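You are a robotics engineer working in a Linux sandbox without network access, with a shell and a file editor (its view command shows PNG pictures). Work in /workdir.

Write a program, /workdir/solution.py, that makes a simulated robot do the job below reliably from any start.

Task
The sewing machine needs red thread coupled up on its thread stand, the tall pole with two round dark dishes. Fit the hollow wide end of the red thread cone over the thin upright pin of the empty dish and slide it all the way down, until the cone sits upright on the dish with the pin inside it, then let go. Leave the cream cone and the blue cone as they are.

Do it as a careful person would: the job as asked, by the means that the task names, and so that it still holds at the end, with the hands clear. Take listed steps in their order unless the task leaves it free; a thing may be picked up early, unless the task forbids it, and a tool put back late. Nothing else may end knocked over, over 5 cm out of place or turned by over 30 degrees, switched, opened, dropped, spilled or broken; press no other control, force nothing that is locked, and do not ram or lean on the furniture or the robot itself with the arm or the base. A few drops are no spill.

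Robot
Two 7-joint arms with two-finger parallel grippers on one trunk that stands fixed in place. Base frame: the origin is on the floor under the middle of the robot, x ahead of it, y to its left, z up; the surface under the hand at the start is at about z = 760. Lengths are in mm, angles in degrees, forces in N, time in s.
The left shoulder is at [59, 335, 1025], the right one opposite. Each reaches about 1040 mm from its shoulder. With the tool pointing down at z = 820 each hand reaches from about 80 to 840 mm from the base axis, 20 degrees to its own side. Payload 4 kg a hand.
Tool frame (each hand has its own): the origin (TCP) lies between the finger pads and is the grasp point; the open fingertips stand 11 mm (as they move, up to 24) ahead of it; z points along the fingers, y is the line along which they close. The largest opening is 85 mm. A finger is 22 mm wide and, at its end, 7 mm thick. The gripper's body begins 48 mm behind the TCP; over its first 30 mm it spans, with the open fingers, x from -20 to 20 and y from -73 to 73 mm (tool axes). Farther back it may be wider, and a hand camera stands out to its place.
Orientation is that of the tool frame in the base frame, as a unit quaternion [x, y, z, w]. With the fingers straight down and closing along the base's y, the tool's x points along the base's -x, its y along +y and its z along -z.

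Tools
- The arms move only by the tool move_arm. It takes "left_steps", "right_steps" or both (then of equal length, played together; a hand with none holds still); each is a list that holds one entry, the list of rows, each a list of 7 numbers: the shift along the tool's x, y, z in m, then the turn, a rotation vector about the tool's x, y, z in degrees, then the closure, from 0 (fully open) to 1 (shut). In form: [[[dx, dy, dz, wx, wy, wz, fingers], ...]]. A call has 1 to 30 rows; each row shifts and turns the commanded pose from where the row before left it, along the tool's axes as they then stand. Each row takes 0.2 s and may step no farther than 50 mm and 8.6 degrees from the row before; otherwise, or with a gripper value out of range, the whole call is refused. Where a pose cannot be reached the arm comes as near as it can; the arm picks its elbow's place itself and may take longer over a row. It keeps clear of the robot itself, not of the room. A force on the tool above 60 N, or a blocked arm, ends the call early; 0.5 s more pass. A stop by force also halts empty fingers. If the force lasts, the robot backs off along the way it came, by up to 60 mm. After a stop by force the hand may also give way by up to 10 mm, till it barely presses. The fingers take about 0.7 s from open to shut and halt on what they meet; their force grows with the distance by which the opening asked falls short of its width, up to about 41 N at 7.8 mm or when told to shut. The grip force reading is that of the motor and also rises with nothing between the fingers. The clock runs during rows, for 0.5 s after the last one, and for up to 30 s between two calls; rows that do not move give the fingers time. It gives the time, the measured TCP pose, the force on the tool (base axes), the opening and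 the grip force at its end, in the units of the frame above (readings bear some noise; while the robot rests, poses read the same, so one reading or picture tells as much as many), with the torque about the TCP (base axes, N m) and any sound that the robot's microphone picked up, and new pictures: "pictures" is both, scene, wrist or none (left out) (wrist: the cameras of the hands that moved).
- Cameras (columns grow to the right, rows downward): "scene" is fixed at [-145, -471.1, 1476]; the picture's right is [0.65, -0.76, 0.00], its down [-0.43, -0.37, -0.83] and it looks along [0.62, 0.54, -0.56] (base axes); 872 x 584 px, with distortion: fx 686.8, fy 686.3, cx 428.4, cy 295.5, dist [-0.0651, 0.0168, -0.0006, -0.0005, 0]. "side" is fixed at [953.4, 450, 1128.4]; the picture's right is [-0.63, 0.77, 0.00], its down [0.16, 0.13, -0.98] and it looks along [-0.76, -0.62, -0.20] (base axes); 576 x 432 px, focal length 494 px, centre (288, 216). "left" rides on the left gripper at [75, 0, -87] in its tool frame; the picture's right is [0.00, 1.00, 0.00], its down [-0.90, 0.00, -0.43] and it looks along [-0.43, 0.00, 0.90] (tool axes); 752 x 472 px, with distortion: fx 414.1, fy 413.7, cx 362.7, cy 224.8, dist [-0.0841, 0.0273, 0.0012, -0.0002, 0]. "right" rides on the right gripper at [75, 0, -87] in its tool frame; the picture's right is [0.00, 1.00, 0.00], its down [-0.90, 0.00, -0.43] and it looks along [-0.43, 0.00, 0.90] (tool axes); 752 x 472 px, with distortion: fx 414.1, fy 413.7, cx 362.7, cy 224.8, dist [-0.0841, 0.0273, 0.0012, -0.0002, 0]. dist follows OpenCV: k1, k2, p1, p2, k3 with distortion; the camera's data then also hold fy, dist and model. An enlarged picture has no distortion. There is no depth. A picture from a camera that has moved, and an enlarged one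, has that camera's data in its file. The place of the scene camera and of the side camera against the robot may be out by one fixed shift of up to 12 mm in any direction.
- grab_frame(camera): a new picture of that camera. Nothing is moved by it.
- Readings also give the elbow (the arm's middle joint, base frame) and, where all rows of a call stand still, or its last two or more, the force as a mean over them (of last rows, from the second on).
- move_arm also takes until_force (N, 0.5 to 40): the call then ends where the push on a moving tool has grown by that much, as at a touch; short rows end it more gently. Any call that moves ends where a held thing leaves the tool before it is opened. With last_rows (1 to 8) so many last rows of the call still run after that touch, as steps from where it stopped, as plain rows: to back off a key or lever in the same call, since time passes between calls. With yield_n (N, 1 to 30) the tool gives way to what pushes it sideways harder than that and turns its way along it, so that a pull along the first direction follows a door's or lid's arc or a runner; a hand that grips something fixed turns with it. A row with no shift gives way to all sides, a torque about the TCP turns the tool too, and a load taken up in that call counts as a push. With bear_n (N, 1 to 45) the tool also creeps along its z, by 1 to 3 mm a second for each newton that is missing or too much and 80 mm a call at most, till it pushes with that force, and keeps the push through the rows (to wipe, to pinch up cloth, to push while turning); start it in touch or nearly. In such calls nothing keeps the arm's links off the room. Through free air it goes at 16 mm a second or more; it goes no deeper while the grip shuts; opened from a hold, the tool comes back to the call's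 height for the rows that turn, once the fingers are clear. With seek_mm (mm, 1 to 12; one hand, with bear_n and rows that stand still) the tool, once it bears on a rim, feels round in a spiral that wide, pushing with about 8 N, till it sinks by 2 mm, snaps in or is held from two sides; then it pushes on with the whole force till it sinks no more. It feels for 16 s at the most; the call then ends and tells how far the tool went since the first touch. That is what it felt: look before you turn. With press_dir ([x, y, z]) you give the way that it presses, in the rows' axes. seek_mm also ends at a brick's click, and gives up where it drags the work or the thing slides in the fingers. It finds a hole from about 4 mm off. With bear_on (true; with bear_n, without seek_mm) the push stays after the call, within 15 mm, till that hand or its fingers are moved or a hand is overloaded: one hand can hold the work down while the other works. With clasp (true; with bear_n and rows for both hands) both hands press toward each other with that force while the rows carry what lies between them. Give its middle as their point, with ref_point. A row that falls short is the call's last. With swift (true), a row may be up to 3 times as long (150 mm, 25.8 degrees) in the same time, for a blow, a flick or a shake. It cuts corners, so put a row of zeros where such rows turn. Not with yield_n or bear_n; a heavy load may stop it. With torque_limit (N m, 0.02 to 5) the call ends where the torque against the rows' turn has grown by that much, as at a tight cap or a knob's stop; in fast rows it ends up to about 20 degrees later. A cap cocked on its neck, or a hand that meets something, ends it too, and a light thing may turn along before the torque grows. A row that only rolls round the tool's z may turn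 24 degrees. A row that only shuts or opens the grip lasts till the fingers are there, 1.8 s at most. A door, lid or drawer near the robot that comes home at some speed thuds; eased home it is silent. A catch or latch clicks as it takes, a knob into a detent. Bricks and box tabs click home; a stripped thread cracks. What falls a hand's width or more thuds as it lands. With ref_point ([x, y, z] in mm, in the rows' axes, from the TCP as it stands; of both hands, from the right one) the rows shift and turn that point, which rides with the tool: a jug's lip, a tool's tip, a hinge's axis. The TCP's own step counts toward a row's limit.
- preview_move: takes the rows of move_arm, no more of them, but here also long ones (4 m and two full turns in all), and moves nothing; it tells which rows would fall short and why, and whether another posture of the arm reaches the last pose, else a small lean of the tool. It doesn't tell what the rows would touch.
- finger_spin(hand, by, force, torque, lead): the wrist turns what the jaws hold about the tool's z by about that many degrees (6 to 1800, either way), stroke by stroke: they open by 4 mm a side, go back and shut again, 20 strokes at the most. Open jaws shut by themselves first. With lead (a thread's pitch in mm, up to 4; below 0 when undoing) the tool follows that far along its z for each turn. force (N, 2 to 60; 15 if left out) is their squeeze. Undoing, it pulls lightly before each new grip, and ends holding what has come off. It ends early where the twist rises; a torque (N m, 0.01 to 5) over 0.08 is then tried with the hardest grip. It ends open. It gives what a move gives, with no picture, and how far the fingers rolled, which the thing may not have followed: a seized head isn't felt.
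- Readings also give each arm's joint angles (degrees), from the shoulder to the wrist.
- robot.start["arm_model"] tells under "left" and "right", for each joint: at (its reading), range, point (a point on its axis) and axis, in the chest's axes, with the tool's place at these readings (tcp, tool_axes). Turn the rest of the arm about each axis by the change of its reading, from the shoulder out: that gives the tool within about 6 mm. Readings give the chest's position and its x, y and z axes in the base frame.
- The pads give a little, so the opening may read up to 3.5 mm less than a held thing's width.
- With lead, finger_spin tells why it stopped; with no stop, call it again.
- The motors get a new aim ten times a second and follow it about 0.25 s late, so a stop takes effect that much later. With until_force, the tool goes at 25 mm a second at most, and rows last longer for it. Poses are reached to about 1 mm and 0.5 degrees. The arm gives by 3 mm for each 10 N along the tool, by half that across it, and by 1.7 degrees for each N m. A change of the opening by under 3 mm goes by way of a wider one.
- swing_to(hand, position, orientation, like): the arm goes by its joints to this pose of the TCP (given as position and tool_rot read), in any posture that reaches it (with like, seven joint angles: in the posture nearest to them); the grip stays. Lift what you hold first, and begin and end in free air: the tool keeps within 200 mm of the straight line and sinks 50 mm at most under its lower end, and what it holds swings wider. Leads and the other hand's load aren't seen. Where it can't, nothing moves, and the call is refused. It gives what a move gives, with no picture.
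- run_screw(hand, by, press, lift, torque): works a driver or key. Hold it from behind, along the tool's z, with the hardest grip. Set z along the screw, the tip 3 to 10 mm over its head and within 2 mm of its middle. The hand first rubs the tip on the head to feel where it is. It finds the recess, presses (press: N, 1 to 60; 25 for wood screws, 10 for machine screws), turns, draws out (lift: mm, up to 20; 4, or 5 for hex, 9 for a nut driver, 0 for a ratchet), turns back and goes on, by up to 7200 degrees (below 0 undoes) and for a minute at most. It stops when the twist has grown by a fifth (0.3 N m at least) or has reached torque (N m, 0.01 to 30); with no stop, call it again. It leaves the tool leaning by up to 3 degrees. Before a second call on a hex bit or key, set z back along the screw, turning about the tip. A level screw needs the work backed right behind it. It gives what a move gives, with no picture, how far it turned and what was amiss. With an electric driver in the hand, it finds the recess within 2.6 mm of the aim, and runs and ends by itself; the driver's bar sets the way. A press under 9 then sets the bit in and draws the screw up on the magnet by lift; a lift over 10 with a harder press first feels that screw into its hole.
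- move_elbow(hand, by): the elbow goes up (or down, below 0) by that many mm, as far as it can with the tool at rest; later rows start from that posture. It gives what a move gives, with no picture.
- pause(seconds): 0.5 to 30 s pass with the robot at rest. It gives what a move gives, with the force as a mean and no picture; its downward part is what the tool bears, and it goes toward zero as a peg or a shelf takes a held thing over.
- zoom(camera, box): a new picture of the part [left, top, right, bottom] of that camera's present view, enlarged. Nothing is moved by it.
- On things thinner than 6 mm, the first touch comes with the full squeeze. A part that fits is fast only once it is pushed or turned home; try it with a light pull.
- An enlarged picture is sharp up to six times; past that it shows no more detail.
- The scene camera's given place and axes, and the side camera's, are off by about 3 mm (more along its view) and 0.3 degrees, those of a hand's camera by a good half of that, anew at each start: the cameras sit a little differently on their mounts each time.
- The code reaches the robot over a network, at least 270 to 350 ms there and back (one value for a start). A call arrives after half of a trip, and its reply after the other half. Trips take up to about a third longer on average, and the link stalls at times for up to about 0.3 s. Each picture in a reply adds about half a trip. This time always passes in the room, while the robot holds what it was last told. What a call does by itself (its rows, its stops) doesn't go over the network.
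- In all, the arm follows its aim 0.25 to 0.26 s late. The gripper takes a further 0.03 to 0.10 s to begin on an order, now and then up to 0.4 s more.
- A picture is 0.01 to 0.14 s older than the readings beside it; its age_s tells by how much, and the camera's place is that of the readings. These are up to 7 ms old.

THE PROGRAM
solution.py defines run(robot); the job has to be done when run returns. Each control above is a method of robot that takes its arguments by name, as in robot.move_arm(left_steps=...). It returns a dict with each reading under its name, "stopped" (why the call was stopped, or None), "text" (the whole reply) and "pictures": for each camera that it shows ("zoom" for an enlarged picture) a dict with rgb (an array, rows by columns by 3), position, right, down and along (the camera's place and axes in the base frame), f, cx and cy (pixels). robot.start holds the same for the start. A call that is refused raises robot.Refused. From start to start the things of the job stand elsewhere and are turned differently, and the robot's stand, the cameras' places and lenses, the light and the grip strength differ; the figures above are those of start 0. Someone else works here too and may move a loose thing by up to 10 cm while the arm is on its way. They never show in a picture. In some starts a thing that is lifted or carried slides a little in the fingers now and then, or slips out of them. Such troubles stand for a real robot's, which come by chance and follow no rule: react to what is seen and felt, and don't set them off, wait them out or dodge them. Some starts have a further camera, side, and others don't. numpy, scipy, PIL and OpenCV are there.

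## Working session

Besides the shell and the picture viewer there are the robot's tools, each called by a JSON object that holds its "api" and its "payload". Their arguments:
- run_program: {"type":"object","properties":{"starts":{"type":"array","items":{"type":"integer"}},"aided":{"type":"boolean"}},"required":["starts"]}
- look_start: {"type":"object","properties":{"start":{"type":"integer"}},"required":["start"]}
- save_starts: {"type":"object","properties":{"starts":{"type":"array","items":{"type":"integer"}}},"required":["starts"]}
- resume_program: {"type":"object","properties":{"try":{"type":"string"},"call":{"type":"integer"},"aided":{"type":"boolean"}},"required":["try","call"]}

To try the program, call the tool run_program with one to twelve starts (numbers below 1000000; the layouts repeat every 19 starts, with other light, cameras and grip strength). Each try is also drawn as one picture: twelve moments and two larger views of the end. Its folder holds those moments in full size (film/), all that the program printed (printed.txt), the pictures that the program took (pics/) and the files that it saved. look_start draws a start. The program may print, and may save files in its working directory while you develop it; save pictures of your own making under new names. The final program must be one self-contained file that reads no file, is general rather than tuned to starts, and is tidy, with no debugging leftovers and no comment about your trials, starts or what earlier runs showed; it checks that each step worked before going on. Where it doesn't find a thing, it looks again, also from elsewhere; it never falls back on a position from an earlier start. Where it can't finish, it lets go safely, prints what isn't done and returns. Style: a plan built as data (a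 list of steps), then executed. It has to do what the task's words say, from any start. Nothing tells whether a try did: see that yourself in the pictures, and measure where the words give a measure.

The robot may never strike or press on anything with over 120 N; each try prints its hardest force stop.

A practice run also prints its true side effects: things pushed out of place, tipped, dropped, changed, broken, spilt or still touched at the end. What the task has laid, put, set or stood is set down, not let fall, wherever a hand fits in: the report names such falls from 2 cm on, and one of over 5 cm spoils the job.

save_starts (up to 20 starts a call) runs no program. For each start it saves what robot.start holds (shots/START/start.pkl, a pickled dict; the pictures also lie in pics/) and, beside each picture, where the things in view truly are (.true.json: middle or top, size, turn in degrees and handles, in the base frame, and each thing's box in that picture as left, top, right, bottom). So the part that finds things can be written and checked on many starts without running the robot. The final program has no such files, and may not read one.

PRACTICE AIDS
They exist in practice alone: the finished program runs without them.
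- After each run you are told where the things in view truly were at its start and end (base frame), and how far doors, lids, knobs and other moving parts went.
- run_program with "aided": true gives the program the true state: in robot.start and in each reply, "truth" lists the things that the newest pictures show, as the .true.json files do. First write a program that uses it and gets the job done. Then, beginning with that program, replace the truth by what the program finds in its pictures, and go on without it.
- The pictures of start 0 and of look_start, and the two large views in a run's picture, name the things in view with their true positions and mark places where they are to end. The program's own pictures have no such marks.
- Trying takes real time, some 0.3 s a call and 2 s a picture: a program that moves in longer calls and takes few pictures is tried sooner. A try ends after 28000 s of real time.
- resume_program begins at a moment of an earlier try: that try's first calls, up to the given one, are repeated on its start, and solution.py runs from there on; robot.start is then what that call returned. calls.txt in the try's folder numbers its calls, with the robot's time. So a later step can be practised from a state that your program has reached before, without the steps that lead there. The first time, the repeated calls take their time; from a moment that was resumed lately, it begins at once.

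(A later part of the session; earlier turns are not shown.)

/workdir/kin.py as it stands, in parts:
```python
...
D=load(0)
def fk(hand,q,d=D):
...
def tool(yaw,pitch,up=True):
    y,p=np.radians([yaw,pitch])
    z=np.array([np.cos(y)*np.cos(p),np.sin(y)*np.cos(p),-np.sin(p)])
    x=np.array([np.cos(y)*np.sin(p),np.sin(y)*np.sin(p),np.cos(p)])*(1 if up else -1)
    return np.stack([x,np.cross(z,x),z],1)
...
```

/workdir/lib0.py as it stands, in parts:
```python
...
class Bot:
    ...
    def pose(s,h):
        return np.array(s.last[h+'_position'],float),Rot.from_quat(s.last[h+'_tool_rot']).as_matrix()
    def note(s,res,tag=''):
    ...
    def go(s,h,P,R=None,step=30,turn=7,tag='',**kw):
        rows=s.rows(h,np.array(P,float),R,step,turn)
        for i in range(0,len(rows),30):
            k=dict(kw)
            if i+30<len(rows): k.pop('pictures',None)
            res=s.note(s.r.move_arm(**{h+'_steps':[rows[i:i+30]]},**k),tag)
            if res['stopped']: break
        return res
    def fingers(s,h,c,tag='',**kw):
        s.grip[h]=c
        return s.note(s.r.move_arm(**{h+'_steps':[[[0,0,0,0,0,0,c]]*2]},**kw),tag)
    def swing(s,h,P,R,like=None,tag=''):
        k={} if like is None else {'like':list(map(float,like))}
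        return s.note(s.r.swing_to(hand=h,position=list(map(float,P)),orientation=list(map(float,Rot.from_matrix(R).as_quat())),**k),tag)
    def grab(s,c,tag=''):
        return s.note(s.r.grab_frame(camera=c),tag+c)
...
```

{"api": "run_program", "payload": {"starts": [9], "aided": true}}

```text
start 9: the program ran to its end; ended at 55 s after 18 calls; force stops 0; side effects: none; picture: runs/002_start9/film.png
truly, at the start (base frame, mm): thread cone middle [358.0, -133.0, 818.0], turned 20.0 degrees; right thread stand dish top [580.0, 110.0, 824.0], turned 90.0 degrees; thread cone middle [580.0, -10.0, 882.0], turned 90.0 degrees; thread cone middle [395.0, -300.0, 818.0], turned 90.0 degrees
truly, at the end (base frame, mm): thread cone middle [407.0, -59.0, 818.0], turned 21.0 degrees; right thread stand dish top [580.0, 110.0, 824.0], turned 90.0 degrees; thread cone middle [580.0, -10.0, 882.0], turned 90.0 degrees; flat screwdriver middle [638.0, 50.0, 772.0], turned 92.0 degrees; full bobbin middle [703.0, 150.0, 768.0], turned 90.0 degrees; empty bobbin middle [703.0, 118.0, 768.0], turned 90.0 degrees; bobbin tray middle [720.0, 150.0, 768.0], turned 94.0 degrees; empty bobbin middle [737.0, 182.0, 768.0], turned 90.0 degrees; full bobbin middle [737.0, 150.0, 768.0], turned 90.0 degrees; full bobbin middle [737.0, 118.0, 768.0], turned 90.0 degrees; thread cone middle [395.0, -300.0, 818.0], turned 90.0 degrees; marking chalk middle [838.0, 178.0, 763.0], turned 140.0 degrees; test swatch middle [560.0, -170.0, 760.0]; lint brush middle [856.0, 8.0, 764.0], turned 165.0 degrees
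52.1
left_position: [577.3, 110.9, 914.3]
left_tool_rot: [0.801, -0.33, 0.461, 0.191]
left_force: [0.2, 0.6, -0.3]
left_mean force: [-0.12, -0.04, 0.25]
left_moment: [0.01, 0.0, 0.05]
left_gripper_width: 68.3
left_grasp_force: 0.0
left_joint angles: [-38.5, 61.7, -70.0, 127.4, -19.2, -30.2, 77.4]
left_elbow: [340.5, 564.2, 1229.9]
right_position: [328.1, -331.1, 1180.1]
right_tool_rot: [0.0, 1.0, -0.001, 0.0]
right_force: [-0.2, 0.7, 0.9]
right_mean force: [-0.04, 0.25, 0.03]
right_moment: [0.02, -0.04, 0.01]
right_gripper_width: 85.2
right_grasp_force: 0.1
right_joint angles: [32.5, -7.6, 27.3, 88.2, 3.6, 98.6, 175.2]
right_elbow: [17.6, -361.9, 1439.4]
left joints allow a turn about the tool's z of: [250.0, -330.0]
chest position: [0.0, -0.0, 1024.8]
chest axes: [[1.0, 0.0, 0.0], [0.0, 1.0, 0.0], [0.0, 0.0, 1.0]]
   TRUE {'name': 'thread cone', 'centre': [407.0, -59.0, 818.0], 'size': [62.0, 62.0, 116.0], 'yaw': 21.0, 'tilt': 0, 'foot_top_z': [760.0, 876.0]}
   TRUE {'name': 'thread cone', 'centre': [580.0, -10.0, 882.0], 'size': [62.0, 62.0, 116.0], 'yaw': 90.0, 'tilt': 0, 'foot_top_z': [824.0, 940.0]}
   TRUE {'name': 'thread cone', 'centre': [395.0, -300.0, 818.0], 'size': [62.0, 62.0, 116.0], 'yaw': 90.0, 'tilt': 0, 'foot_top_z': [760.0, 876.0]}
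--- away stopped None
clock: 54.3
left_position: [516.3, 172.2, 964.4]
left_tool_rot: [0.801, -0.329, 0.462, 0.19]
left_force: [-0.4, 0.1, 0.2]
left_moment: [-0.02, 0.02, 0.0]
left_gripper_width: 68.3
left_grasp_force: 0.1
left_joint angles: [-56.4, 52.3, -78.5, 136.1, -19.3, -21.0, 74.5]
left_elbow: [234.8, 607.8, 1288.7]
right_position: [328.1, -331.1, 1180.0]
right_tool_rot: [0.0, 1.0, -0.001, 0.0]
right_force: [-0.1, -0.1, 0.4]
right_moment: [-0.02, 0.02, -0.02]
right_gripper_width: 85.2
right_grasp_force: 0.0
right_joint angles: [32.5, -7.6, 27.4, 88.1, 3.6, 98.6, 175.3]
right_elbow: [17.6, -361.9, 1439.4]
left joints allow a turn about the tool's z of: [190.0, -320.0]
chest position: [0.0, -0.0, 1024.8]
chest axes: [[1.0, 0.0, 0.0], [0.0, 1.0, 0.0], [0.0, 0.0, 1.0]]
   TRUE {'name': 'thread cone', 'centre': [407.0, -59.0, 818.0], 'size': [62.0, 62.0, 116.0], 'yaw': 21.0, 'tilt': 0, 'foot_top_z': [760.0, 876.0]}
   TRUE {'name': 'thread cone', 'centre': [580.0, -10.0, 882.0], 'size': [62.0, 62.0, 116.0], 'yaw': 90.0, 'tilt': 0, 'foot_top_z': [824.0, 940.0]}
   TRUE {'name': 'thread cone', 'centre': [395.0, -300.0, 818.0], 'size': [62.0, 62.0, 116.0], 'yaw': 90.0, 'tilt': 0, 'foot_top_z': [760.0, 876.0]}
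```

View /workdir/runs/002_start9/film.png

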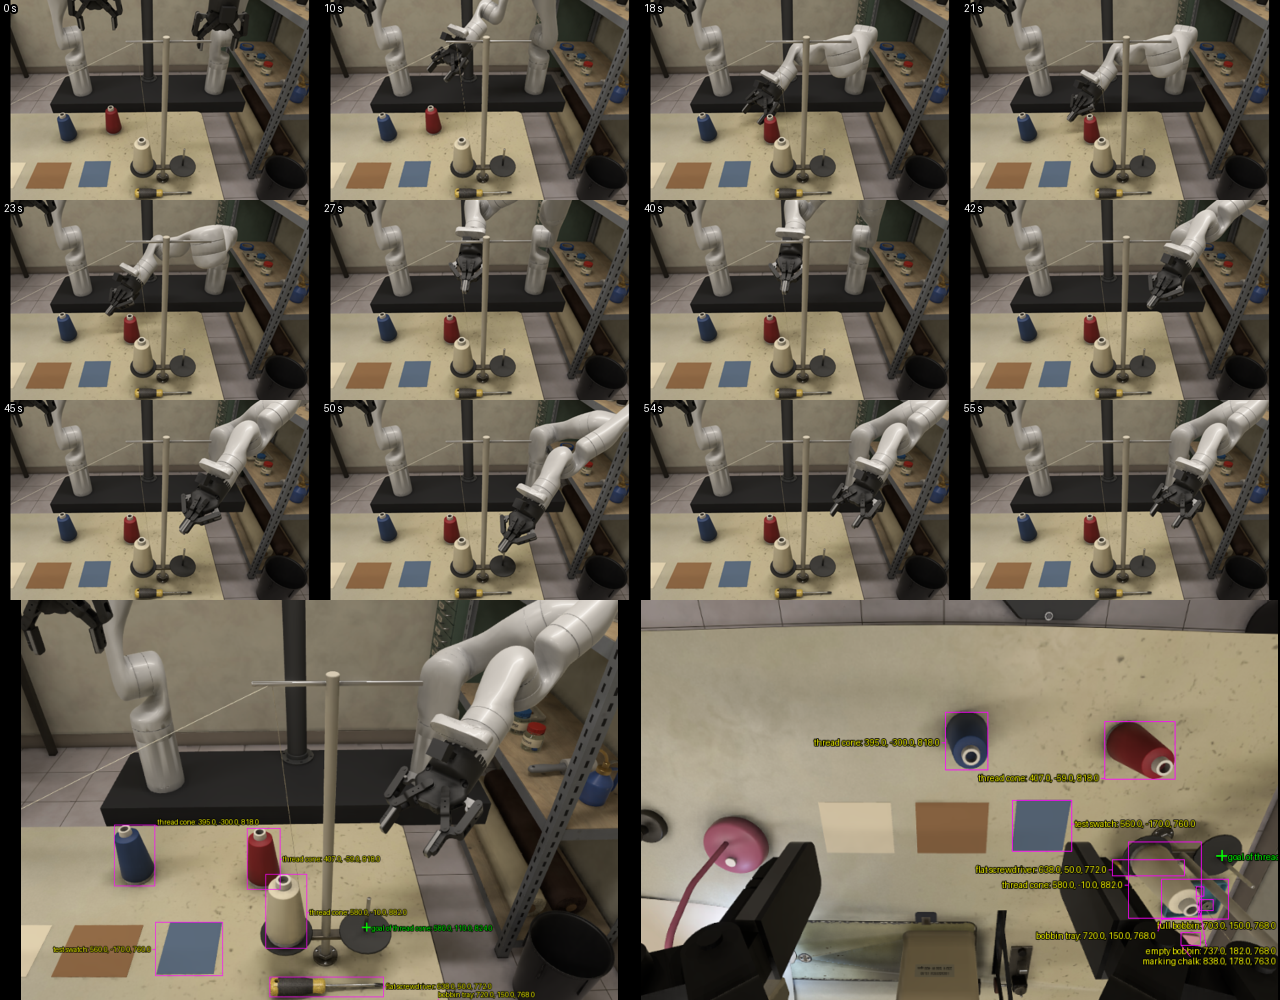

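```bash
cd /workdir/runs/002_start9; ls . pics film; cat calls.txt | cut -c1-200; grep -v -E '^(right_|chest)' printed.txt | cut -c1-250 | head -150
```

```text
.:
calls.txt
film
film.png
obs_00_left.pkl
obs_01_pre.pkl
obs_02_at.pkl
obs_03_shut.pkl
obs_04_lift.pkl
obs_05_up.pkl
obs_06_roll.pkl
obs_07_zoomscene.pkl
obs_08_zoomside.pkl
obs_09_back.pkl
obs_10_near.pkl
obs_11_over.pkl
obs_12_down.pkl
obs_13_open.pkl
obs_14_away.pkl
pics
printed.txt
solution.py

film:
00_0s.png
01_10s.png
02_18s.png
03_21s.png
04_23s.png
05_27s.png
06_40s.png
07_42s.png
08_45s.png
09_50s.png
10_54s.png
11_55s.png

pics:
000_left.json
000_left.png
000_right.json
000_right.png
000_scene.json
000_scene.png
000_side.json
000_side.png
004_left.json
004_left.png
005_left.json
005_left.png
005_scene.json
005_scene.png
006_left.json
006_left.png
006_scene.json
006_scene.png
007_left.json
007_left.png
007_scene.json
007_scene.png
008_left.json
008_left.png
008_scene.json
008_scene.png
010_left.json
010_left.png
010_scene.json
010_scene.png
011_left.json
011_left.png
011_scene.json
011_scene.png
012_zoom.json
012_zoom.png
013_zoom.json
013_zoom.png
014_left.json
014_left.png
014_scene.json
014_scene.png
015_left.json
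015_left.png
015_scene.json
015_scene.png
016_left.json
016_left.png
016_scene.json
016_scene.png
017_left.json
017_left.png
017_scene.json
017_scene.png
018_left.json
018_left.png
018_scene.json
018_scene.png
019_left.json
019_left.png
019_scene.json
019_scene.png
1 2.4 s move_arm
2 10.0 s swing_to
3 10.4 s grab_frame
4 15.6 s move_arm
5 18.2 s move_arm
6 20.6 s move_arm
7 22.7 s move_arm
8 24.9 s pause
9 27.4 s move_arm
10 33.0 s move_arm
11 33.8 s zoom
12 34.3 s zoom
13 39.8 s move_arm
14 42.3 s move_arm
15 45.0 s move_arm
16 49.8 s move_arm
17 52.1 s move_arm
18 54.3 s move_arm
[{'name': 'thread cone', 'centre': [358.0, -133.0, 818.0], 'size': [62.0, 62.0, 116.0], 'yaw': 20.0, 'tilt': 0, 'foot_top_z': [760.0, 876.0]}, {'name': 'right thread stand dish', 'top': [580.0, 110.0, 824.0], 'size': [76.0, 76.0], 'yaw': 90.0}, {'nam
--- park stopped None
clock: 2.4
left_position: [411.9, 204.2, 1135.2]
left_tool_rot: [0.0, 1.0, 0.0, 0.0]
left_force: [-0.3, -0.1, -0.6]
left_moment: [-0.04, 0.0, -0.03]
left_gripper_width: 85.3
left_grasp_force: 0.2
left_joint angles: [-12.4, 11.3, -40.3, 80.3, 7.3, 91.0, 152.8]
left_elbow: [136.6, 355.8, 1437.6]
right joints allow a turn about the tool's z of: [350.0, 0.0]
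   TRUE {'name': 'thread cone', 'centre': [358.0, -133.0, 818.0], 'size': [62.0, 62.0, 116.0], 'yaw': 20.0, 'tilt': 0, 'foot_top_z': [760.0, 876.0]}
   TRUE {'name': 'thread cone', 'centre': [395.0, -300.0, 818.0], 'size': [62.0, 62.0, 116.0], 'yaw': 90.0, 'tilt': 0, 'foot_top_z': [760.0, 876.0]}
   TRUE {'name': 'thread cone', 'centre': [580.0, -10.0, 882.0], 'size': [62.0, 62.0, 116.0], 'yaw': 90.0, 'tilt': 0, 'foot_top_z': [824.0, 940.0]}
--- swing stopped None
clock: 10.0
left_position: [321.1, -96.6, 994.7]
left_tool_rot: [0.8, -0.331, 0.462, 0.192]
left_force: [0.8, -0.5, 0.3]
left_moment: [0.01, -0.02, 0.0]
left_gripper_width: 85.3
left_grasp_force: 0.1
left_joint angles: [59.5, 15.9, -16.1, 138.4, -45.2, -41.5, 25.0]
left_elbow: [122.7, 235.0, 1429.4]
   TRUE {'name': 'thread cone', 'centre': [358.0, -133.0, 818.0], 'size': [62.0, 62.0, 116.0], 'yaw': 20.0, 'tilt': 0, 'foot_top_z': [760.0, 876.0]}
   TRUE {'name': 'thread cone', 'centre': [395.0, -300.0, 818.0], 'size': [62.0, 62.0, 116.0], 'yaw': 90.0, 'tilt': 0, 'foot_top_z': [760.0, 876.0]}
   TRUE {'name': 'thread cone', 'centre': [580.0, -10.0, 882.0], 'size': [62.0, 62.0, 116.0], 'yaw': 90.0, 'tilt': 0, 'foot_top_z': [824.0, 940.0]}
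--- left stopped None
taken
   TRUE {'name': 'thread cone', 'centre': [358.0, -133.0, 818.0], 'size': [62.0, 62.0, 116.0], 'yaw': 20.0, 'tilt': 0, 'foot_top_z': [760.0, 876.0]}
   TRUE {'name': 'thread cone', 'centre': [395.0, -300.0, 818.0], 'size': [62.0, 62.0, 116.0], 'yaw': 90.0, 'tilt': 0, 'foot_top_z': [760.0, 876.0]}
   TRUE {'name': 'thread cone', 'centre': [580.0, -10.0, 882.0], 'size': [62.0, 62.0, 116.0], 'yaw': 90.0, 'tilt': 0, 'foot_top_z': [824.0, 940.0]}
--- pre stopped None
clock: 15.6
left_position: [305.9, -84.9, 900.1]
left_tool_rot: [0.8, -0.331, 0.462, 0.192]
left_force: [-0.1, 0.1, -0.3]
left_moment: [0.01, -0.01, 0.02]
left_gripper_width: 85.3
left_grasp_force: 0.0
left_joint angles: [29.5, 79.5, -86.0, 145.2, -44.2, -116.1, 58.2]
left_elbow: [428.7, 138.1, 1107.8]
left hand out of reach, approached as far as the arm can: row 4 (row 4: joint 4, 6 at its end (1 is at the shoulder); short by 19.0 mm and 0.0 degrees)
left joints allow a turn about the tool's z of: [130.0, -230.0]
   TRUE {'name': 'thread cone', 'centre': [401.0, -68.0, 818.0], 'size': [62.0, 62.0, 116.0], 'yaw': 19.0, 'tilt': 0, 'foot_top_z': [760.0, 876.0]}
   TRUE {'name': 'thread cone', 'centre': [395.0, -300.0, 818.0], 'size': [62.0, 62.0, 116.0], 'yaw': 90.0, 'tilt': 0, 'foot_top_z': [760.0, 876.0]}
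   TRUE {'name': 'thread cone', 'centre': [580.0, -10.0, 882.0], 'size': [62.0, 62.0, 116.0], 'yaw': 90.0, 'tilt': 0, 'foot_top_z': [824.0, 940.0]}
--- at stopped None
clock: 18.2
left_position: [357.0, -130.7, 833.4]
left_tool_rot: [0.801, -0.333, 0.46, 0.187]
left_force: [-1.0, 0.9, 0.1]
left_moment: [0.0, 0.0, 0.04]
left_gripper_width: 85.3
left_grasp_force: 0.1
left_joint angles: [25.3, 78.4, -66.8, 134.1, -29.7, -96.3, 57.1]
left_elbow: [436.3, 163.2, 1116.8]
left joints allow a turn about the tool's z of: [200.0, -280.0]
   TRUE {'name': 'thread cone', 'centre': [408.0, -59.0, 818.0], 'size': [62.0, 62.0, 116.0], 'yaw': 19.0, 'tilt': 1, 'foot_top_z': [760.0, 877.0]}
   TRUE {'name': 'thread cone', 'centre': [395.0, -300.0, 818.0], 'size': [62.0, 62.0, 116.0], 'yaw': 90.0, 'tilt': 0, 'foot_top_z': [760.0, 876.0]}
   TRUE {'name': 'thread cone', 'centre': [580.0, -10.0, 882.0], 'size': [62.0, 62.0, 116.0], 'yaw': 90.0, 'tilt': 0, 'foot_top_z': [824.0, 940.0]}
--- shut stopped None
clock: 20.6
left_position: [356.9, -130.5, 833.8]
left_tool_rot: [0.801, -0.333, 0.461, 0.188]
left_force: [0.2, -0.2, 0.4]
left_mean force: [0.0, 0.12, 0.07]
left_moment: [-0.03, 0.01, 0.02]
left_gripper_width: 0.0
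left_grasp_force: 16.8
left_joint angles: [25.3, 78.4, -66.8, 134.2, -29.6, -96.3, 57.0]
left_elbow: [436.3, 163.2, 1116.8]
left joints allow a turn about the tool's z of: [200.0, -280.0]
   TRUE {'name': 'thread cone', 'centre': [407.0, -59.0, 818.0], 'size': [62.0, 62.0, 116.0], 'yaw': 21.0, 'tilt': 0, 'foot_top_z': [760.0, 876.0]}
   TRUE {'name': 'thread cone', 'centre': [395.0, -300.0, 818.0], 'size': [62.0, 62.0, 116.0], 'yaw': 90.0, 'tilt': 0, 'foot_top_z': [760.0, 876.0]}
   TRUE {'name': 'thread cone', 'centre': [580.0, -10.0, 882.0], 'size': [62.0, 62.0, 116.0], 'yaw': 90.0, 'tilt': 0, 'foot_top_z': [824.0, 940.0]}
--- lift stopped None
clock: 22.7
left_position: [357.7, -131.8, 864.5]
left_tool_rot: [0.8, -0.33, 0.463, 0.191]
left_force: [0.3, 0.3, 0.0]
left_moment: [0.01, -0.01, 0.01]
left_gripper_width: 0.0
left_grasp_force: 16.9
left_joint angles: [24.1, 74.7, -70.9, 134.5, -33.9, -94.9, 58.4]
left_elbow: [433.2, 175.2, 1142.1]
left joints allow a turn about the tool's z of: [200.0, -270.0]
   TRUE {'name': 'thread cone', 'centre': [407.0, -59.0, 818.0], 'size': [62.0, 62.0, 116.0], 'yaw': 21.0, 'tilt': 0, 'foot_top_z': [760.0, 876.0]}
   TRUE {'name': 'thread cone', 'centre': [395.0, -300.0, 818.0], 'size': [62.0, 62.0, 116.0], 'yaw': 90.0, 'tilt': 0, 'foot_top_z': [760.0, 876.0]}
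   TRUE {'name': 'thread cone', 'centre': [580.0, -10.0, 882.0], 'size': [62.0, 62.0, 116.0], 'yaw': 90.0, 'tilt': 0, 'foot_top_z': [824.0, 940.0]}
--- pause stopped None
clock: 24.9
left_position: [357.6, -131.8, 864.5]
left_tool_rot: [0.8, -0.33, 0.463, 0.191]
left_force: [0.8, 0.2, -0.4]
left_mean force: [0.08, -0.08, -0.11]
left_moment: [0.0, 0.04, 0.0]
left_gripper_width: 0.0
left_grasp_force: 16.8
left_joint angles: [24.1, 74.7, -70.9, 134.5, -33.9, -94.9, 58.4]
left_elbow: [433.2, 175.2, 1142.1]
   TRUE {'name': 'thread cone', 'centre': [407.0, -59.0, 818.0], 'size': [62.0, 62.0, 116.0], 'yaw': 21.0, 'tilt': 0, 'foot_top_z': [760.0, 876.0]}
   TRUE {'name': 'thread cone', 'centre': [395.0, -300.0, 818.0], 'size': [62.0, 62.0, 116.0], 'yaw': 90.0, 'tilt': 0, 'foot_top_z': [760.0, 876.0]}
   TRUE {'name': 'thread cone', 'centre': [580.0, -10.0, 882.0], 'size': [62.0, 62.0, 116.0], 'yaw': 90.0, 'tilt': 0, 'foot_top_z': [824.0, 940.0]}
--- up stopped None
clock: 27.4
left_position: [439.8, 0.2, 1023.5]
left_tool_rot: [0.863, -0.077, 0.497, 0.044]
left_force: [0.3, 0.1, 0.2]
left_moment: [-0.01, 0.0, -0.02]
left_gripper_width: 0.0
left_grasp_force: 17.0
left_joint angles: [14.5, 45.1, -82.5, 125.4, -75.8, -95.7, 51.7]
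left_elbow: [347.9, 266.4, 1324.4]
left joints allow a turn about the tool's z of: [120.0, -230.0]
   TRUE {'name': 'thread cone', 'centre': [407.0, -59.0, 818.0], 'size': [62.0, 62.0, 116.0], 'yaw': 21.0, 'tilt': 0, 'foot_top_z': [760.0, 876.0]}
   TRUE {'name': 'thread cone', 'centre': [580.0, -10.0, 882.0], 'size': [62.0, 62.0, 116.0], 'yaw': 90.0, 'tilt': 0, 'foot_top_z': [824.0, 940.0]}
   TRUE {'name': 'thread cone', 'centre': [395.0, -300.0, 818.0], 'size': [62.0, 62.0, 116.0], 'yaw': 90.0, 'tilt': 0, 'foot_top_z': [760.0, 876.0]}
--- roll stopped None
clock: 33.0
left_position: [441.4, 0.3, 1017.2]
left_tool_rot: [0.295, 0.815, 0.088, 0.492]
left_force: [-0.4, 1.2, -0.2]
left_moment: [0.02, 0.04, 0.0]
left_gripper_width: 0.0
left_grasp_force: 16.5
left_joint angles: [15.2, 45.7, -81.4, 125.7, -75.2, -95.9, -99.4]
left_elbow: [348.6, 260.7, 1319.5]
left joints allow a turn about the tool's z of: [280.0, -80.0]
   TRUE {'name': 'thread cone', 'centre': [407.0, -59.0, 818.0], 'size': [62.0, 62.0, 116.0], 'yaw': 21.0, 'tilt': 0, 'foot_top_z': [760.0, 876.0]}
   TRUE {'name': 'thread cone', 'centre': [580.0, -10.0, 882.0], 'size': [62.0, 62.0, 116.0], 'yaw': 90.0, 'tilt': 0, 'foot_top_z': [824.0, 940.0]}
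   TRUE {'name': 'thread cone', 'centre': [395.0, -300.0, 818.0], 'size': [62.0, 62.0, 116.0], 'yaw': 90.0, 'tilt': 0, 'foot_top_z': [760.0, 876.0]}
--- zoomscene stopped None
5.81 times; it has an f, cx and cy of its own
   TRUE {'name': 'thread cone', 'centre': [407.0, -59.0, 818.0], 'size': [62.0, 62.0, 116.0], 'yaw': 21.0, 'tilt': 0, 'foot_top_z': [760.0, 876.0]}
   TRUE {'name': 'thread cone', 'centre': [580.0, -10.0, 882.0], 'size': [62.0, 62.0, 116.0], 'yaw': 90.0, 'tilt': 0, 'foot_top_z': [824.0, 940.0]}
   TRUE {'name': 'thread cone', 'centre': [395.0, -300.0, 818.0], 'size': [62.0, 62.0, 116.0], 'yaw': 90.0, 'tilt': 0, 'foot_top_z': [760.0, 876.0]}
--- zoomside stopped None
4.11 times; it has an f, cx and cy of its own
   TRUE {'name': 'thread cone', 'centre': [407.0, -59.0, 818.0], 'size': [62.0, 62.0, 116.0], 'yaw': 21.0, 'tilt': 0, 'foot_top_z': [760.0, 876.0]}
   TRUE {'name': 'thread cone', 'centre': [580.0, -10.0, 882.0], 'size': [62.0, 62.0, 116.0], 'yaw': 90.0, 'tilt': 0, 'foot_top_z': [824.0, 940.0]}
   TRUE {'name': 'thread cone', 'centre': [395.0, -300.0, 818.0], 'size': [62.0, 62.0, 116.0], 'yaw': 90.0, 'tilt': 0, 'foot_top_z': [760.0, 876.0]}
--- back stopped None
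clock: 39.8
left_position: [440.6, -0.6, 1021.5]
left_tool_rot: [0.862, -0.075, 0.5, 0.045]
left_force: [0.4, -0.3, 0.2]
left_moment: [-0.02, 0.0, -0.02]
left_gripper_width: 0.0
```

```bash
cd /workdir; cat > k2.py <<'E'
from kin import *
np.set_printoptions(precision=0,suppress=True,linewidth=200)
def ik2(hand,p,R,q0,sw=0):
    rg=np.array(D['arm_model'][hand]['range'])
    def f(q):
        P,RR,pts=fk(hand,q)
        return np.r_[P-p,Rot.from_matrix(RR@R.T).as_rotvec()*300,(q[2]-sw)*0.05,(q-q0)*0.001]
    r=least_squares(f,np.clip(q0,rg[:,0]+1,rg[:,1]-1),bounds=(rg[:,0],rg[:,1]))
    return r.x,np.linalg.norm(r.fun[:6])
if __name__=='__main__':
  q0=np.array([10,30,-20,120,70,40,100.])
  for pitch in (50,60):
      print('pitch',pitch)
      for p,yaw in [((283,-139,840),-90),((452,-75,840),-75),((347,-264,840),-90),((386,-42,840),-85),((285,-40,840),-90),((285,60,900),-90),((250,0,840),-100),((530,110,904),-65),((530,160,990),-65),((630,60,990),-65),((630,160,904),-65),((430,210,1000),-65)]:
        q,e=ik2('left',np.array(p,float),tool(yaw,pitch,False),q0,-20)
        P,R,pts=fk('left',q)
        print(p,yaw,q,round(e,1),'elbow',pts[3],'wrist',pts[5])
E
python3 k2.py; python3 - <<'E'
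import cv2, numpy as np
r='/workdir/runs/002_start9/pics/'
ims=[cv2.resize(cv2.imread(r+f),(872,560)) for f in ['005_left.png','006_left.png','016_left.png','017_scene.png']]
cv2.imwrite('/workdir/t.png',np.vstack([np.hstack(ims[:2]),np.hstack(ims[2:])]))
E
```

```text
pitch 50
(283, -139, 840) -90 [ 21.  43. -42. 124. 175.  10.  49.] 0.0 elbow [ 328.  234. 1335.] wrist [ 283.   60. 1077.]
(452, -75, 840) -75 [ 18.  40. -20. 114.  80. -15. 141.] 0.0 elbow [ 318.  253. 1348.] wrist [ 401.  117. 1077.]
(347, -264, 840) -90 [ 41.  47. -20.  97. 121. -11.  95.] 0.0 elbow [ 292.  133. 1315.] wrist [ 347.  -65. 1077.]
(386, -42, 840) -85 [ 15.  37. -20. 123.  84. -21. 149.] 0.0 elbow [ 305.  272. 1362.] wrist [ 369.  156. 1077.]
(285, -40, 840) -90 [  1.  44. -51. 136. 175.  13.  60.] 0.0 elbow [ 349.  333. 1331.] wrist [ 285.  159. 1077.]
(285, 60, 900) -90 [  1.  18. -20. 141. 102. -32. 143.] 0.0 elbow [ 187.  334. 1426.] wrist [ 285.  259. 1137.]
(250, 0, 840) -100 [ -9.  46. -57. 139. 175.   7.  73.] 0.0 elbow [ 356.  383. 1319.] wrist [ 285.  196. 1077.]
(530, 110, 904) -65 [ -9.  30. -20. 114. 119. -27. 112.] 0.0 elbow [ 268.  368. 1389.] wrist [ 446.  290. 1141.]
(530, 160, 990) -65 [-17.  21. -20. 108. 135. -42.  96.] 0.0 elbow [ 200.  378. 1419.] wrist [ 446.  340. 1227.]
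(630, 60, 990) -65 [ -2.  33. -20.  87. 148. -39.  74.] 0.0 elbow [ 290.  344. 1377.] wrist [ 546.  240. 1227.]
(630, 160, 904) -65 [-14.  40. -20.  95. 138. -36.  97.] 0.0 elbow [ 318.  400. 1350.] wrist [ 546.  340. 1141.]
(430, 210, 1000) -65 [-30.   8. -20. 123. 130. -50. 109.] 0.0 elbow [ 109.  364. 1441.] wrist [ 346.  390. 1237.]
pitch 60
(283, -139, 840) -90 [ 29.  39. -37. 116.  42.   8. 175.] 0.0 elbow [ 292.  210. 1355.] wrist [ 283.   16. 1108.]
(452, -75, 840) -75 [ 22.  39. -20. 107. 153. -14.  65.] 0.0 elbow [ 304.  236. 1355.] wrist [ 412.   74. 1108.]
(347, -264, 840) -90 [ 45.  47. -20.  88. 175. -22.  39.] 0.0 elbow [ 280.  118. 1315.] wrist [ 347. -109. 1108.]
(386, -42, 840) -85 [ 20.  34. -20. 117. 131. -15.  96.] 0.0 elbow [ 282.  254. 1374.] wrist [ 373.  112. 1108.]
(285, -40, 840) -90 [ 28.  29. -20. 130.  94. -11. 129.] 0.0 elbow [ 241.  239. 1394.] wrist [ 285.  115. 1108.]
(285, 60, 900) -90 [ 10.  13. -20. 136. 126. -27. 110.] 0.0 elbow [ 155.  319. 1435.] wrist [ 285.  215. 1168.]
(250, 0, 840) -100 [ 24.  27. -20. 135. 100. -17. 137.] 0.0 elbow [ 236.  259. 1401.] wrist [ 277.  152. 1108.]
(530, 110, 904) -65 [ -3.  29. -20. 108. 150. -28.  77.] 0.0 elbow [ 263.  347. 1393.] wrist [ 465.  250. 1172.]
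(530, 160, 990) -65 [-11.  21. -20. 102. 154. -45.  74.] 0.0 elbow [ 202.  363. 1420.] wrist [ 465.  300. 1258.]
(630, 60, 990) -65 [ -13.   84. -123.   80.   92.   94.  175.] 10.6 elbow [ 464.  439. 1076.] wrist [ 553.  197. 1256.]
(630, 160, 904) -65 [ -9.  39. -20.  89. 159. -40.  74.] 0.0 elbow [ 319.  376. 1353.] wrist [ 565.  300. 1172.]
(430, 210, 1000) -65 [-22.   7. -20. 117. 146. -49.  89.] 0.0 elbow [ 103.  354. 1443.] wrist [ 365.  350. 1268.]
```

View /workdir/t.png

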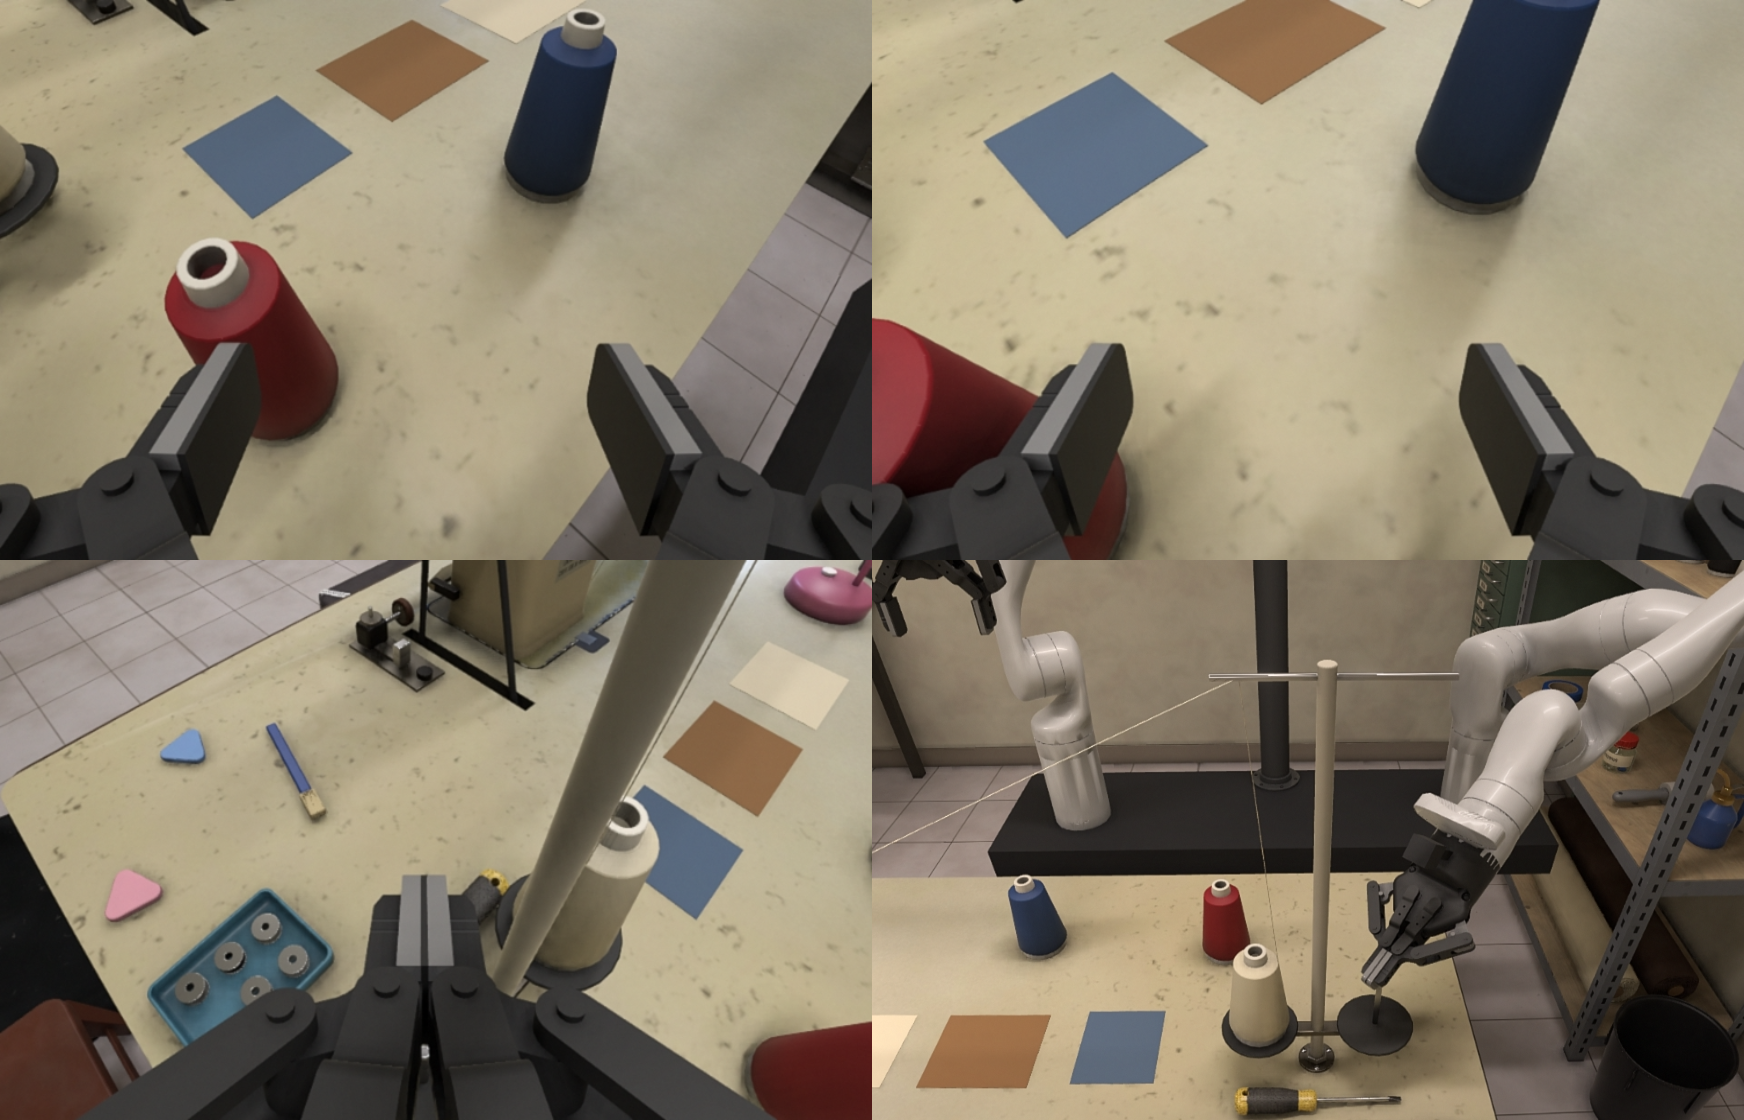

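```bash
cd /workdir; cat lib0.py > solution.py; cat >> solution.py <<'E'
def redof(res):
    for t in res['truth']:
        if t['name']=='thread cone' and abs(t['centre'][1]+300)>2 and abs(t['centre'][0]-580)>1: return np.array(t['centre'][:2]+[760.])
def run(robot):
    b=Bot(robot)
    red=redof(robot.start); dish=np.array([580.,110,824])
    b.go('right',[380,-330,1180],tag='park')
    R=tool(-90,50,180)
    G=red+[0,0,78]
    b.swing('left',G-R[:,2]*120+[0,0,60],R,like=[15,35,-15,120,-80,20,-50],tag='swing')
    b.grab('left')
    for k in range(2):
        res=b.go('left',G-R[:,2]*(110-20*k),R,tag='pre',pictures='both')
        red=redof(res); G=red+[0,0,78]
    b.go('left',G-R[:,2]*80,R,tag='pre')
    b.go('left',G,R,step=15,tag='at',pictures='both')
    b.fingers('left',1.,tag='shut',pictures='both')
    b.go('left',G+[0,0,30],R,step=10,tag='lift',pictures='both')
    b.note(robot.pause(seconds=1),'pause')
    R2=tool(-65,50,180)
    b.go('left',dish+[-130,30,30],R2,tag='near',pictures='both')
    b.go('left',dish+[-130,30,78+95],R2,tag='near',pictures='both')
    b.go('left',dish+[0,0,78+95],R2,step=15,tag='over',pictures='both')
    b.go('left',dish+[0,0,78+65],R2,step=5,tag='in10',pictures='both',until_force=4)
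    for dz in (65,40,10):
        b.go('left',dish+[0,0,78+dz],R2,step=5,tag='in',until_force=4)
        for d in (1,-1):
            b.go('left',dish+[0,0,78+dz]+R2[:,1]*d*22,R2,step=1,tag='probe',until_force=1.5,pictures='wrist')
            b.go('left',dish+[0,0,78+dz],R2,step=5,tag='centre')
    b.go('left',dish+[0,0,78-6],R2,step=2,tag='down',pictures='both',until_force=4)
    b.fingers('left',0.15,tag='open',pictures='both')
    p,RR=b.pose('left')
    b.go('left',p-RR[:,2]*100,step=20,tag='away',pictures='both')
E
cat > show.py <<'E'
import sys,re
txt=open(sys.argv[1]+'/printed.txt').read()
for blk in txt.split('--- ')[1:]:
    L=blk.split('\n'); out=[L[0]]
    for l in L[1:]:
        if l.startswith(('right','chest','left joints allow','left_moment')) or not l.strip(): continue
        if 'TRUE' in l:
            m=re.search(r"'centre': (\[.*?\]).*'tilt': (\d+)",l)
            if m and '-300.0' not in m[1] and '-10.0, 882' not in m[1]: out.append('T'+m[1]+' tilt '+m[2])
            continue
        out.append(l.replace('left_','').replace('gripper_','').replace(' angles',''))
    print(' | '.join(out))
E
```

```text
(no output)
```

{"api": "run_program", "payload": {"starts": [9], "aided": true}}

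```text
start 9: the program ran to its end; ended at 87 s after 32 calls; force stops 0; side effects: none; picture: runs/003_start9/film.png
truly, at the start (base frame, mm): thread cone middle [358.0, -133.0, 818.0], turned 20.0 degrees; right thread stand dish top [580.0, 110.0, 824.0], turned 90.0 degrees; thread cone middle [580.0, -10.0, 882.0], turned 90.0 degrees; thread cone middle [395.0, -300.0, 818.0], turned 90.0 degrees
truly, at the end (base frame, mm): thread cone middle [581.0, 109.0, 882.0], turned 45.0 degrees; right thread stand dish top [580.0, 110.0, 824.0], turned 90.0 degrees; thread cone middle [580.0, -10.0, 882.0], turned 90.0 degrees; full bobbin middle [703.0, 150.0, 768.0], turned 90.0 degrees; flat screwdriver middle [638.0, 50.0, 772.0], turned 92.0 degrees; empty bobbin middle [703.0, 118.0, 768.0], turned 90.0 degrees; bobbin tray middle [720.0, 150.0, 768.0], turned 94.0 degrees; empty bobbin middle [737.0, 182.0, 768.0], turned 90.0 degrees; full bobbin middle [737.0, 150.0, 768.0], turned 90.0 degrees; full bobbin middle [737.0, 118.0, 768.0], turned 90.0 degrees; marking chalk middle [838.0, 178.0, 763.0], turned 140.0 degrees; thread cone middle [395.0, -300.0, 818.0], turned 90.0 degrees; lint brush middle [856.0, 8.0, 764.0], turned 165.0 degrees; test swatch middle [560.0, -170.0, 760.0]
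truly, parts that move: handwheel turns from 0 (shut) to 360 (open) degrees: 0 at the start, 0 to 0 on the way, 0 at the end
osition: [580.3, 109.5, 903.2]
left_tool_rot: [0.505, 0.793, -0.182, 0.288]
left_force: [-0.7, -0.2, 0.5]
left_mean force: [-0.05, 0.16, -0.14]
left_moment: [0.04, -0.01, 0.02]
left_gripper_width: 73.1
left_grasp_force: 0.0
left_joint angles: [14.4, 33.4, 13.2, 105.9, -70.7, 43.8, -64.4]
left_elbow: [287.9, 277.0, 1375.4]
right_position: [378.6, -330.9, 1180.5]
right_tool_rot: [0.0, 1.0, -0.001, 0.0]
right_force: [0.7, 0.5, 0.2]
right_mean force: [-0.03, -0.04, 0.03]
right_moment: [-0.02, 0.02, 0.0]
right_gripper_width: 85.2
right_grasp_force: 0.0
right_joint angles: [-65.7, 23.9, -100.3, 79.4, 24.3, 103.9, 150.7]
right_elbow: [112.7, -487.3, 1411.2]
left joints allow a turn about the tool's z of: [360.0, -110.0]
chest position: [0.0, -0.0, 1024.8]
chest axes: [[1.0, 0.0, 0.0], [0.0, 1.0, 0.0], [0.0, 0.0, 1.0]]
   TRUE {'name': 'thread cone', 'centre': [581.0, 109.0, 882.0], 'size': [62.0, 62.0, 116.0], 'yaw': 45.0, 'tilt': 0, 'foot_top_z': [824.0, 940.0]}
   TRUE {'name': 'thread cone', 'centre': [580.0, -10.0, 882.0], 'size': [62.0, 62.0, 116.0], 'yaw': 90.0, 'tilt': 0, 'foot_top_z': [824.0, 940.0]}
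   TRUE {'name': 'thread cone', 'centre': [395.0, -300.0, 818.0], 'size': [62.0, 62.0, 116.0], 'yaw': 90.0, 'tilt': 0, 'foot_top_z': [760.0, 876.0]}
--- away stopped None
clock: 86.9
left_position: [552.7, 167.7, 981.5]
left_tool_rot: [0.504, 0.794, -0.181, 0.288]
left_force: [-0.1, 0.9, -0.1]
left_moment: [0.0, -0.02, 0.0]
left_gripper_width: 73.1
left_grasp_force: 0.0
left_joint angles: [10.8, 22.8, 18.0, 106.2, -59.1, 53.7, -72.2]
left_elbow: [222.6, 305.7, 1411.7]
right_position: [378.7, -330.8, 1180.4]
right_tool_rot: [0.0, 1.0, -0.001, 0.0]
right_force: [0.6, 0.3, -0.3]
right_moment: [-0.02, 0.01, -0.03]
right_gripper_width: 85.2
right_grasp_force: 0.0
right_joint angles: [-65.7, 23.9, -100.3, 79.4, 24.3, 103.9, 150.7]
right_elbow: [112.7, -487.3, 1411.2]
left joints allow a turn about the tool's z of: [350.0, -110.0]
chest position: [0.0, -0.0, 1024.8]
chest axes: [[1.0, 0.0, 0.0], [0.0, 1.0, 0.0], [0.0, 0.0, 1.0]]
   TRUE {'name': 'thread cone', 'centre': [581.0, 109.0, 882.0], 'size': [62.0, 62.0, 116.0], 'yaw': 45.0, 'tilt': 0, 'foot_top_z': [824.0, 940.0]}
   TRUE {'name': 'thread cone', 'centre': [580.0, -10.0, 882.0], 'size': [62.0, 62.0, 116.0], 'yaw': 90.0, 'tilt': 0, 'foot_top_z': [824.0, 940.0]}
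   TRUE {'name': 'thread cone', 'centre': [395.0, -300.0, 818.0], 'size': [62.0, 62.0, 116.0], 'yaw': 90.0, 'tilt': 0, 'foot_top_z': [760.0, 876.0]}
```

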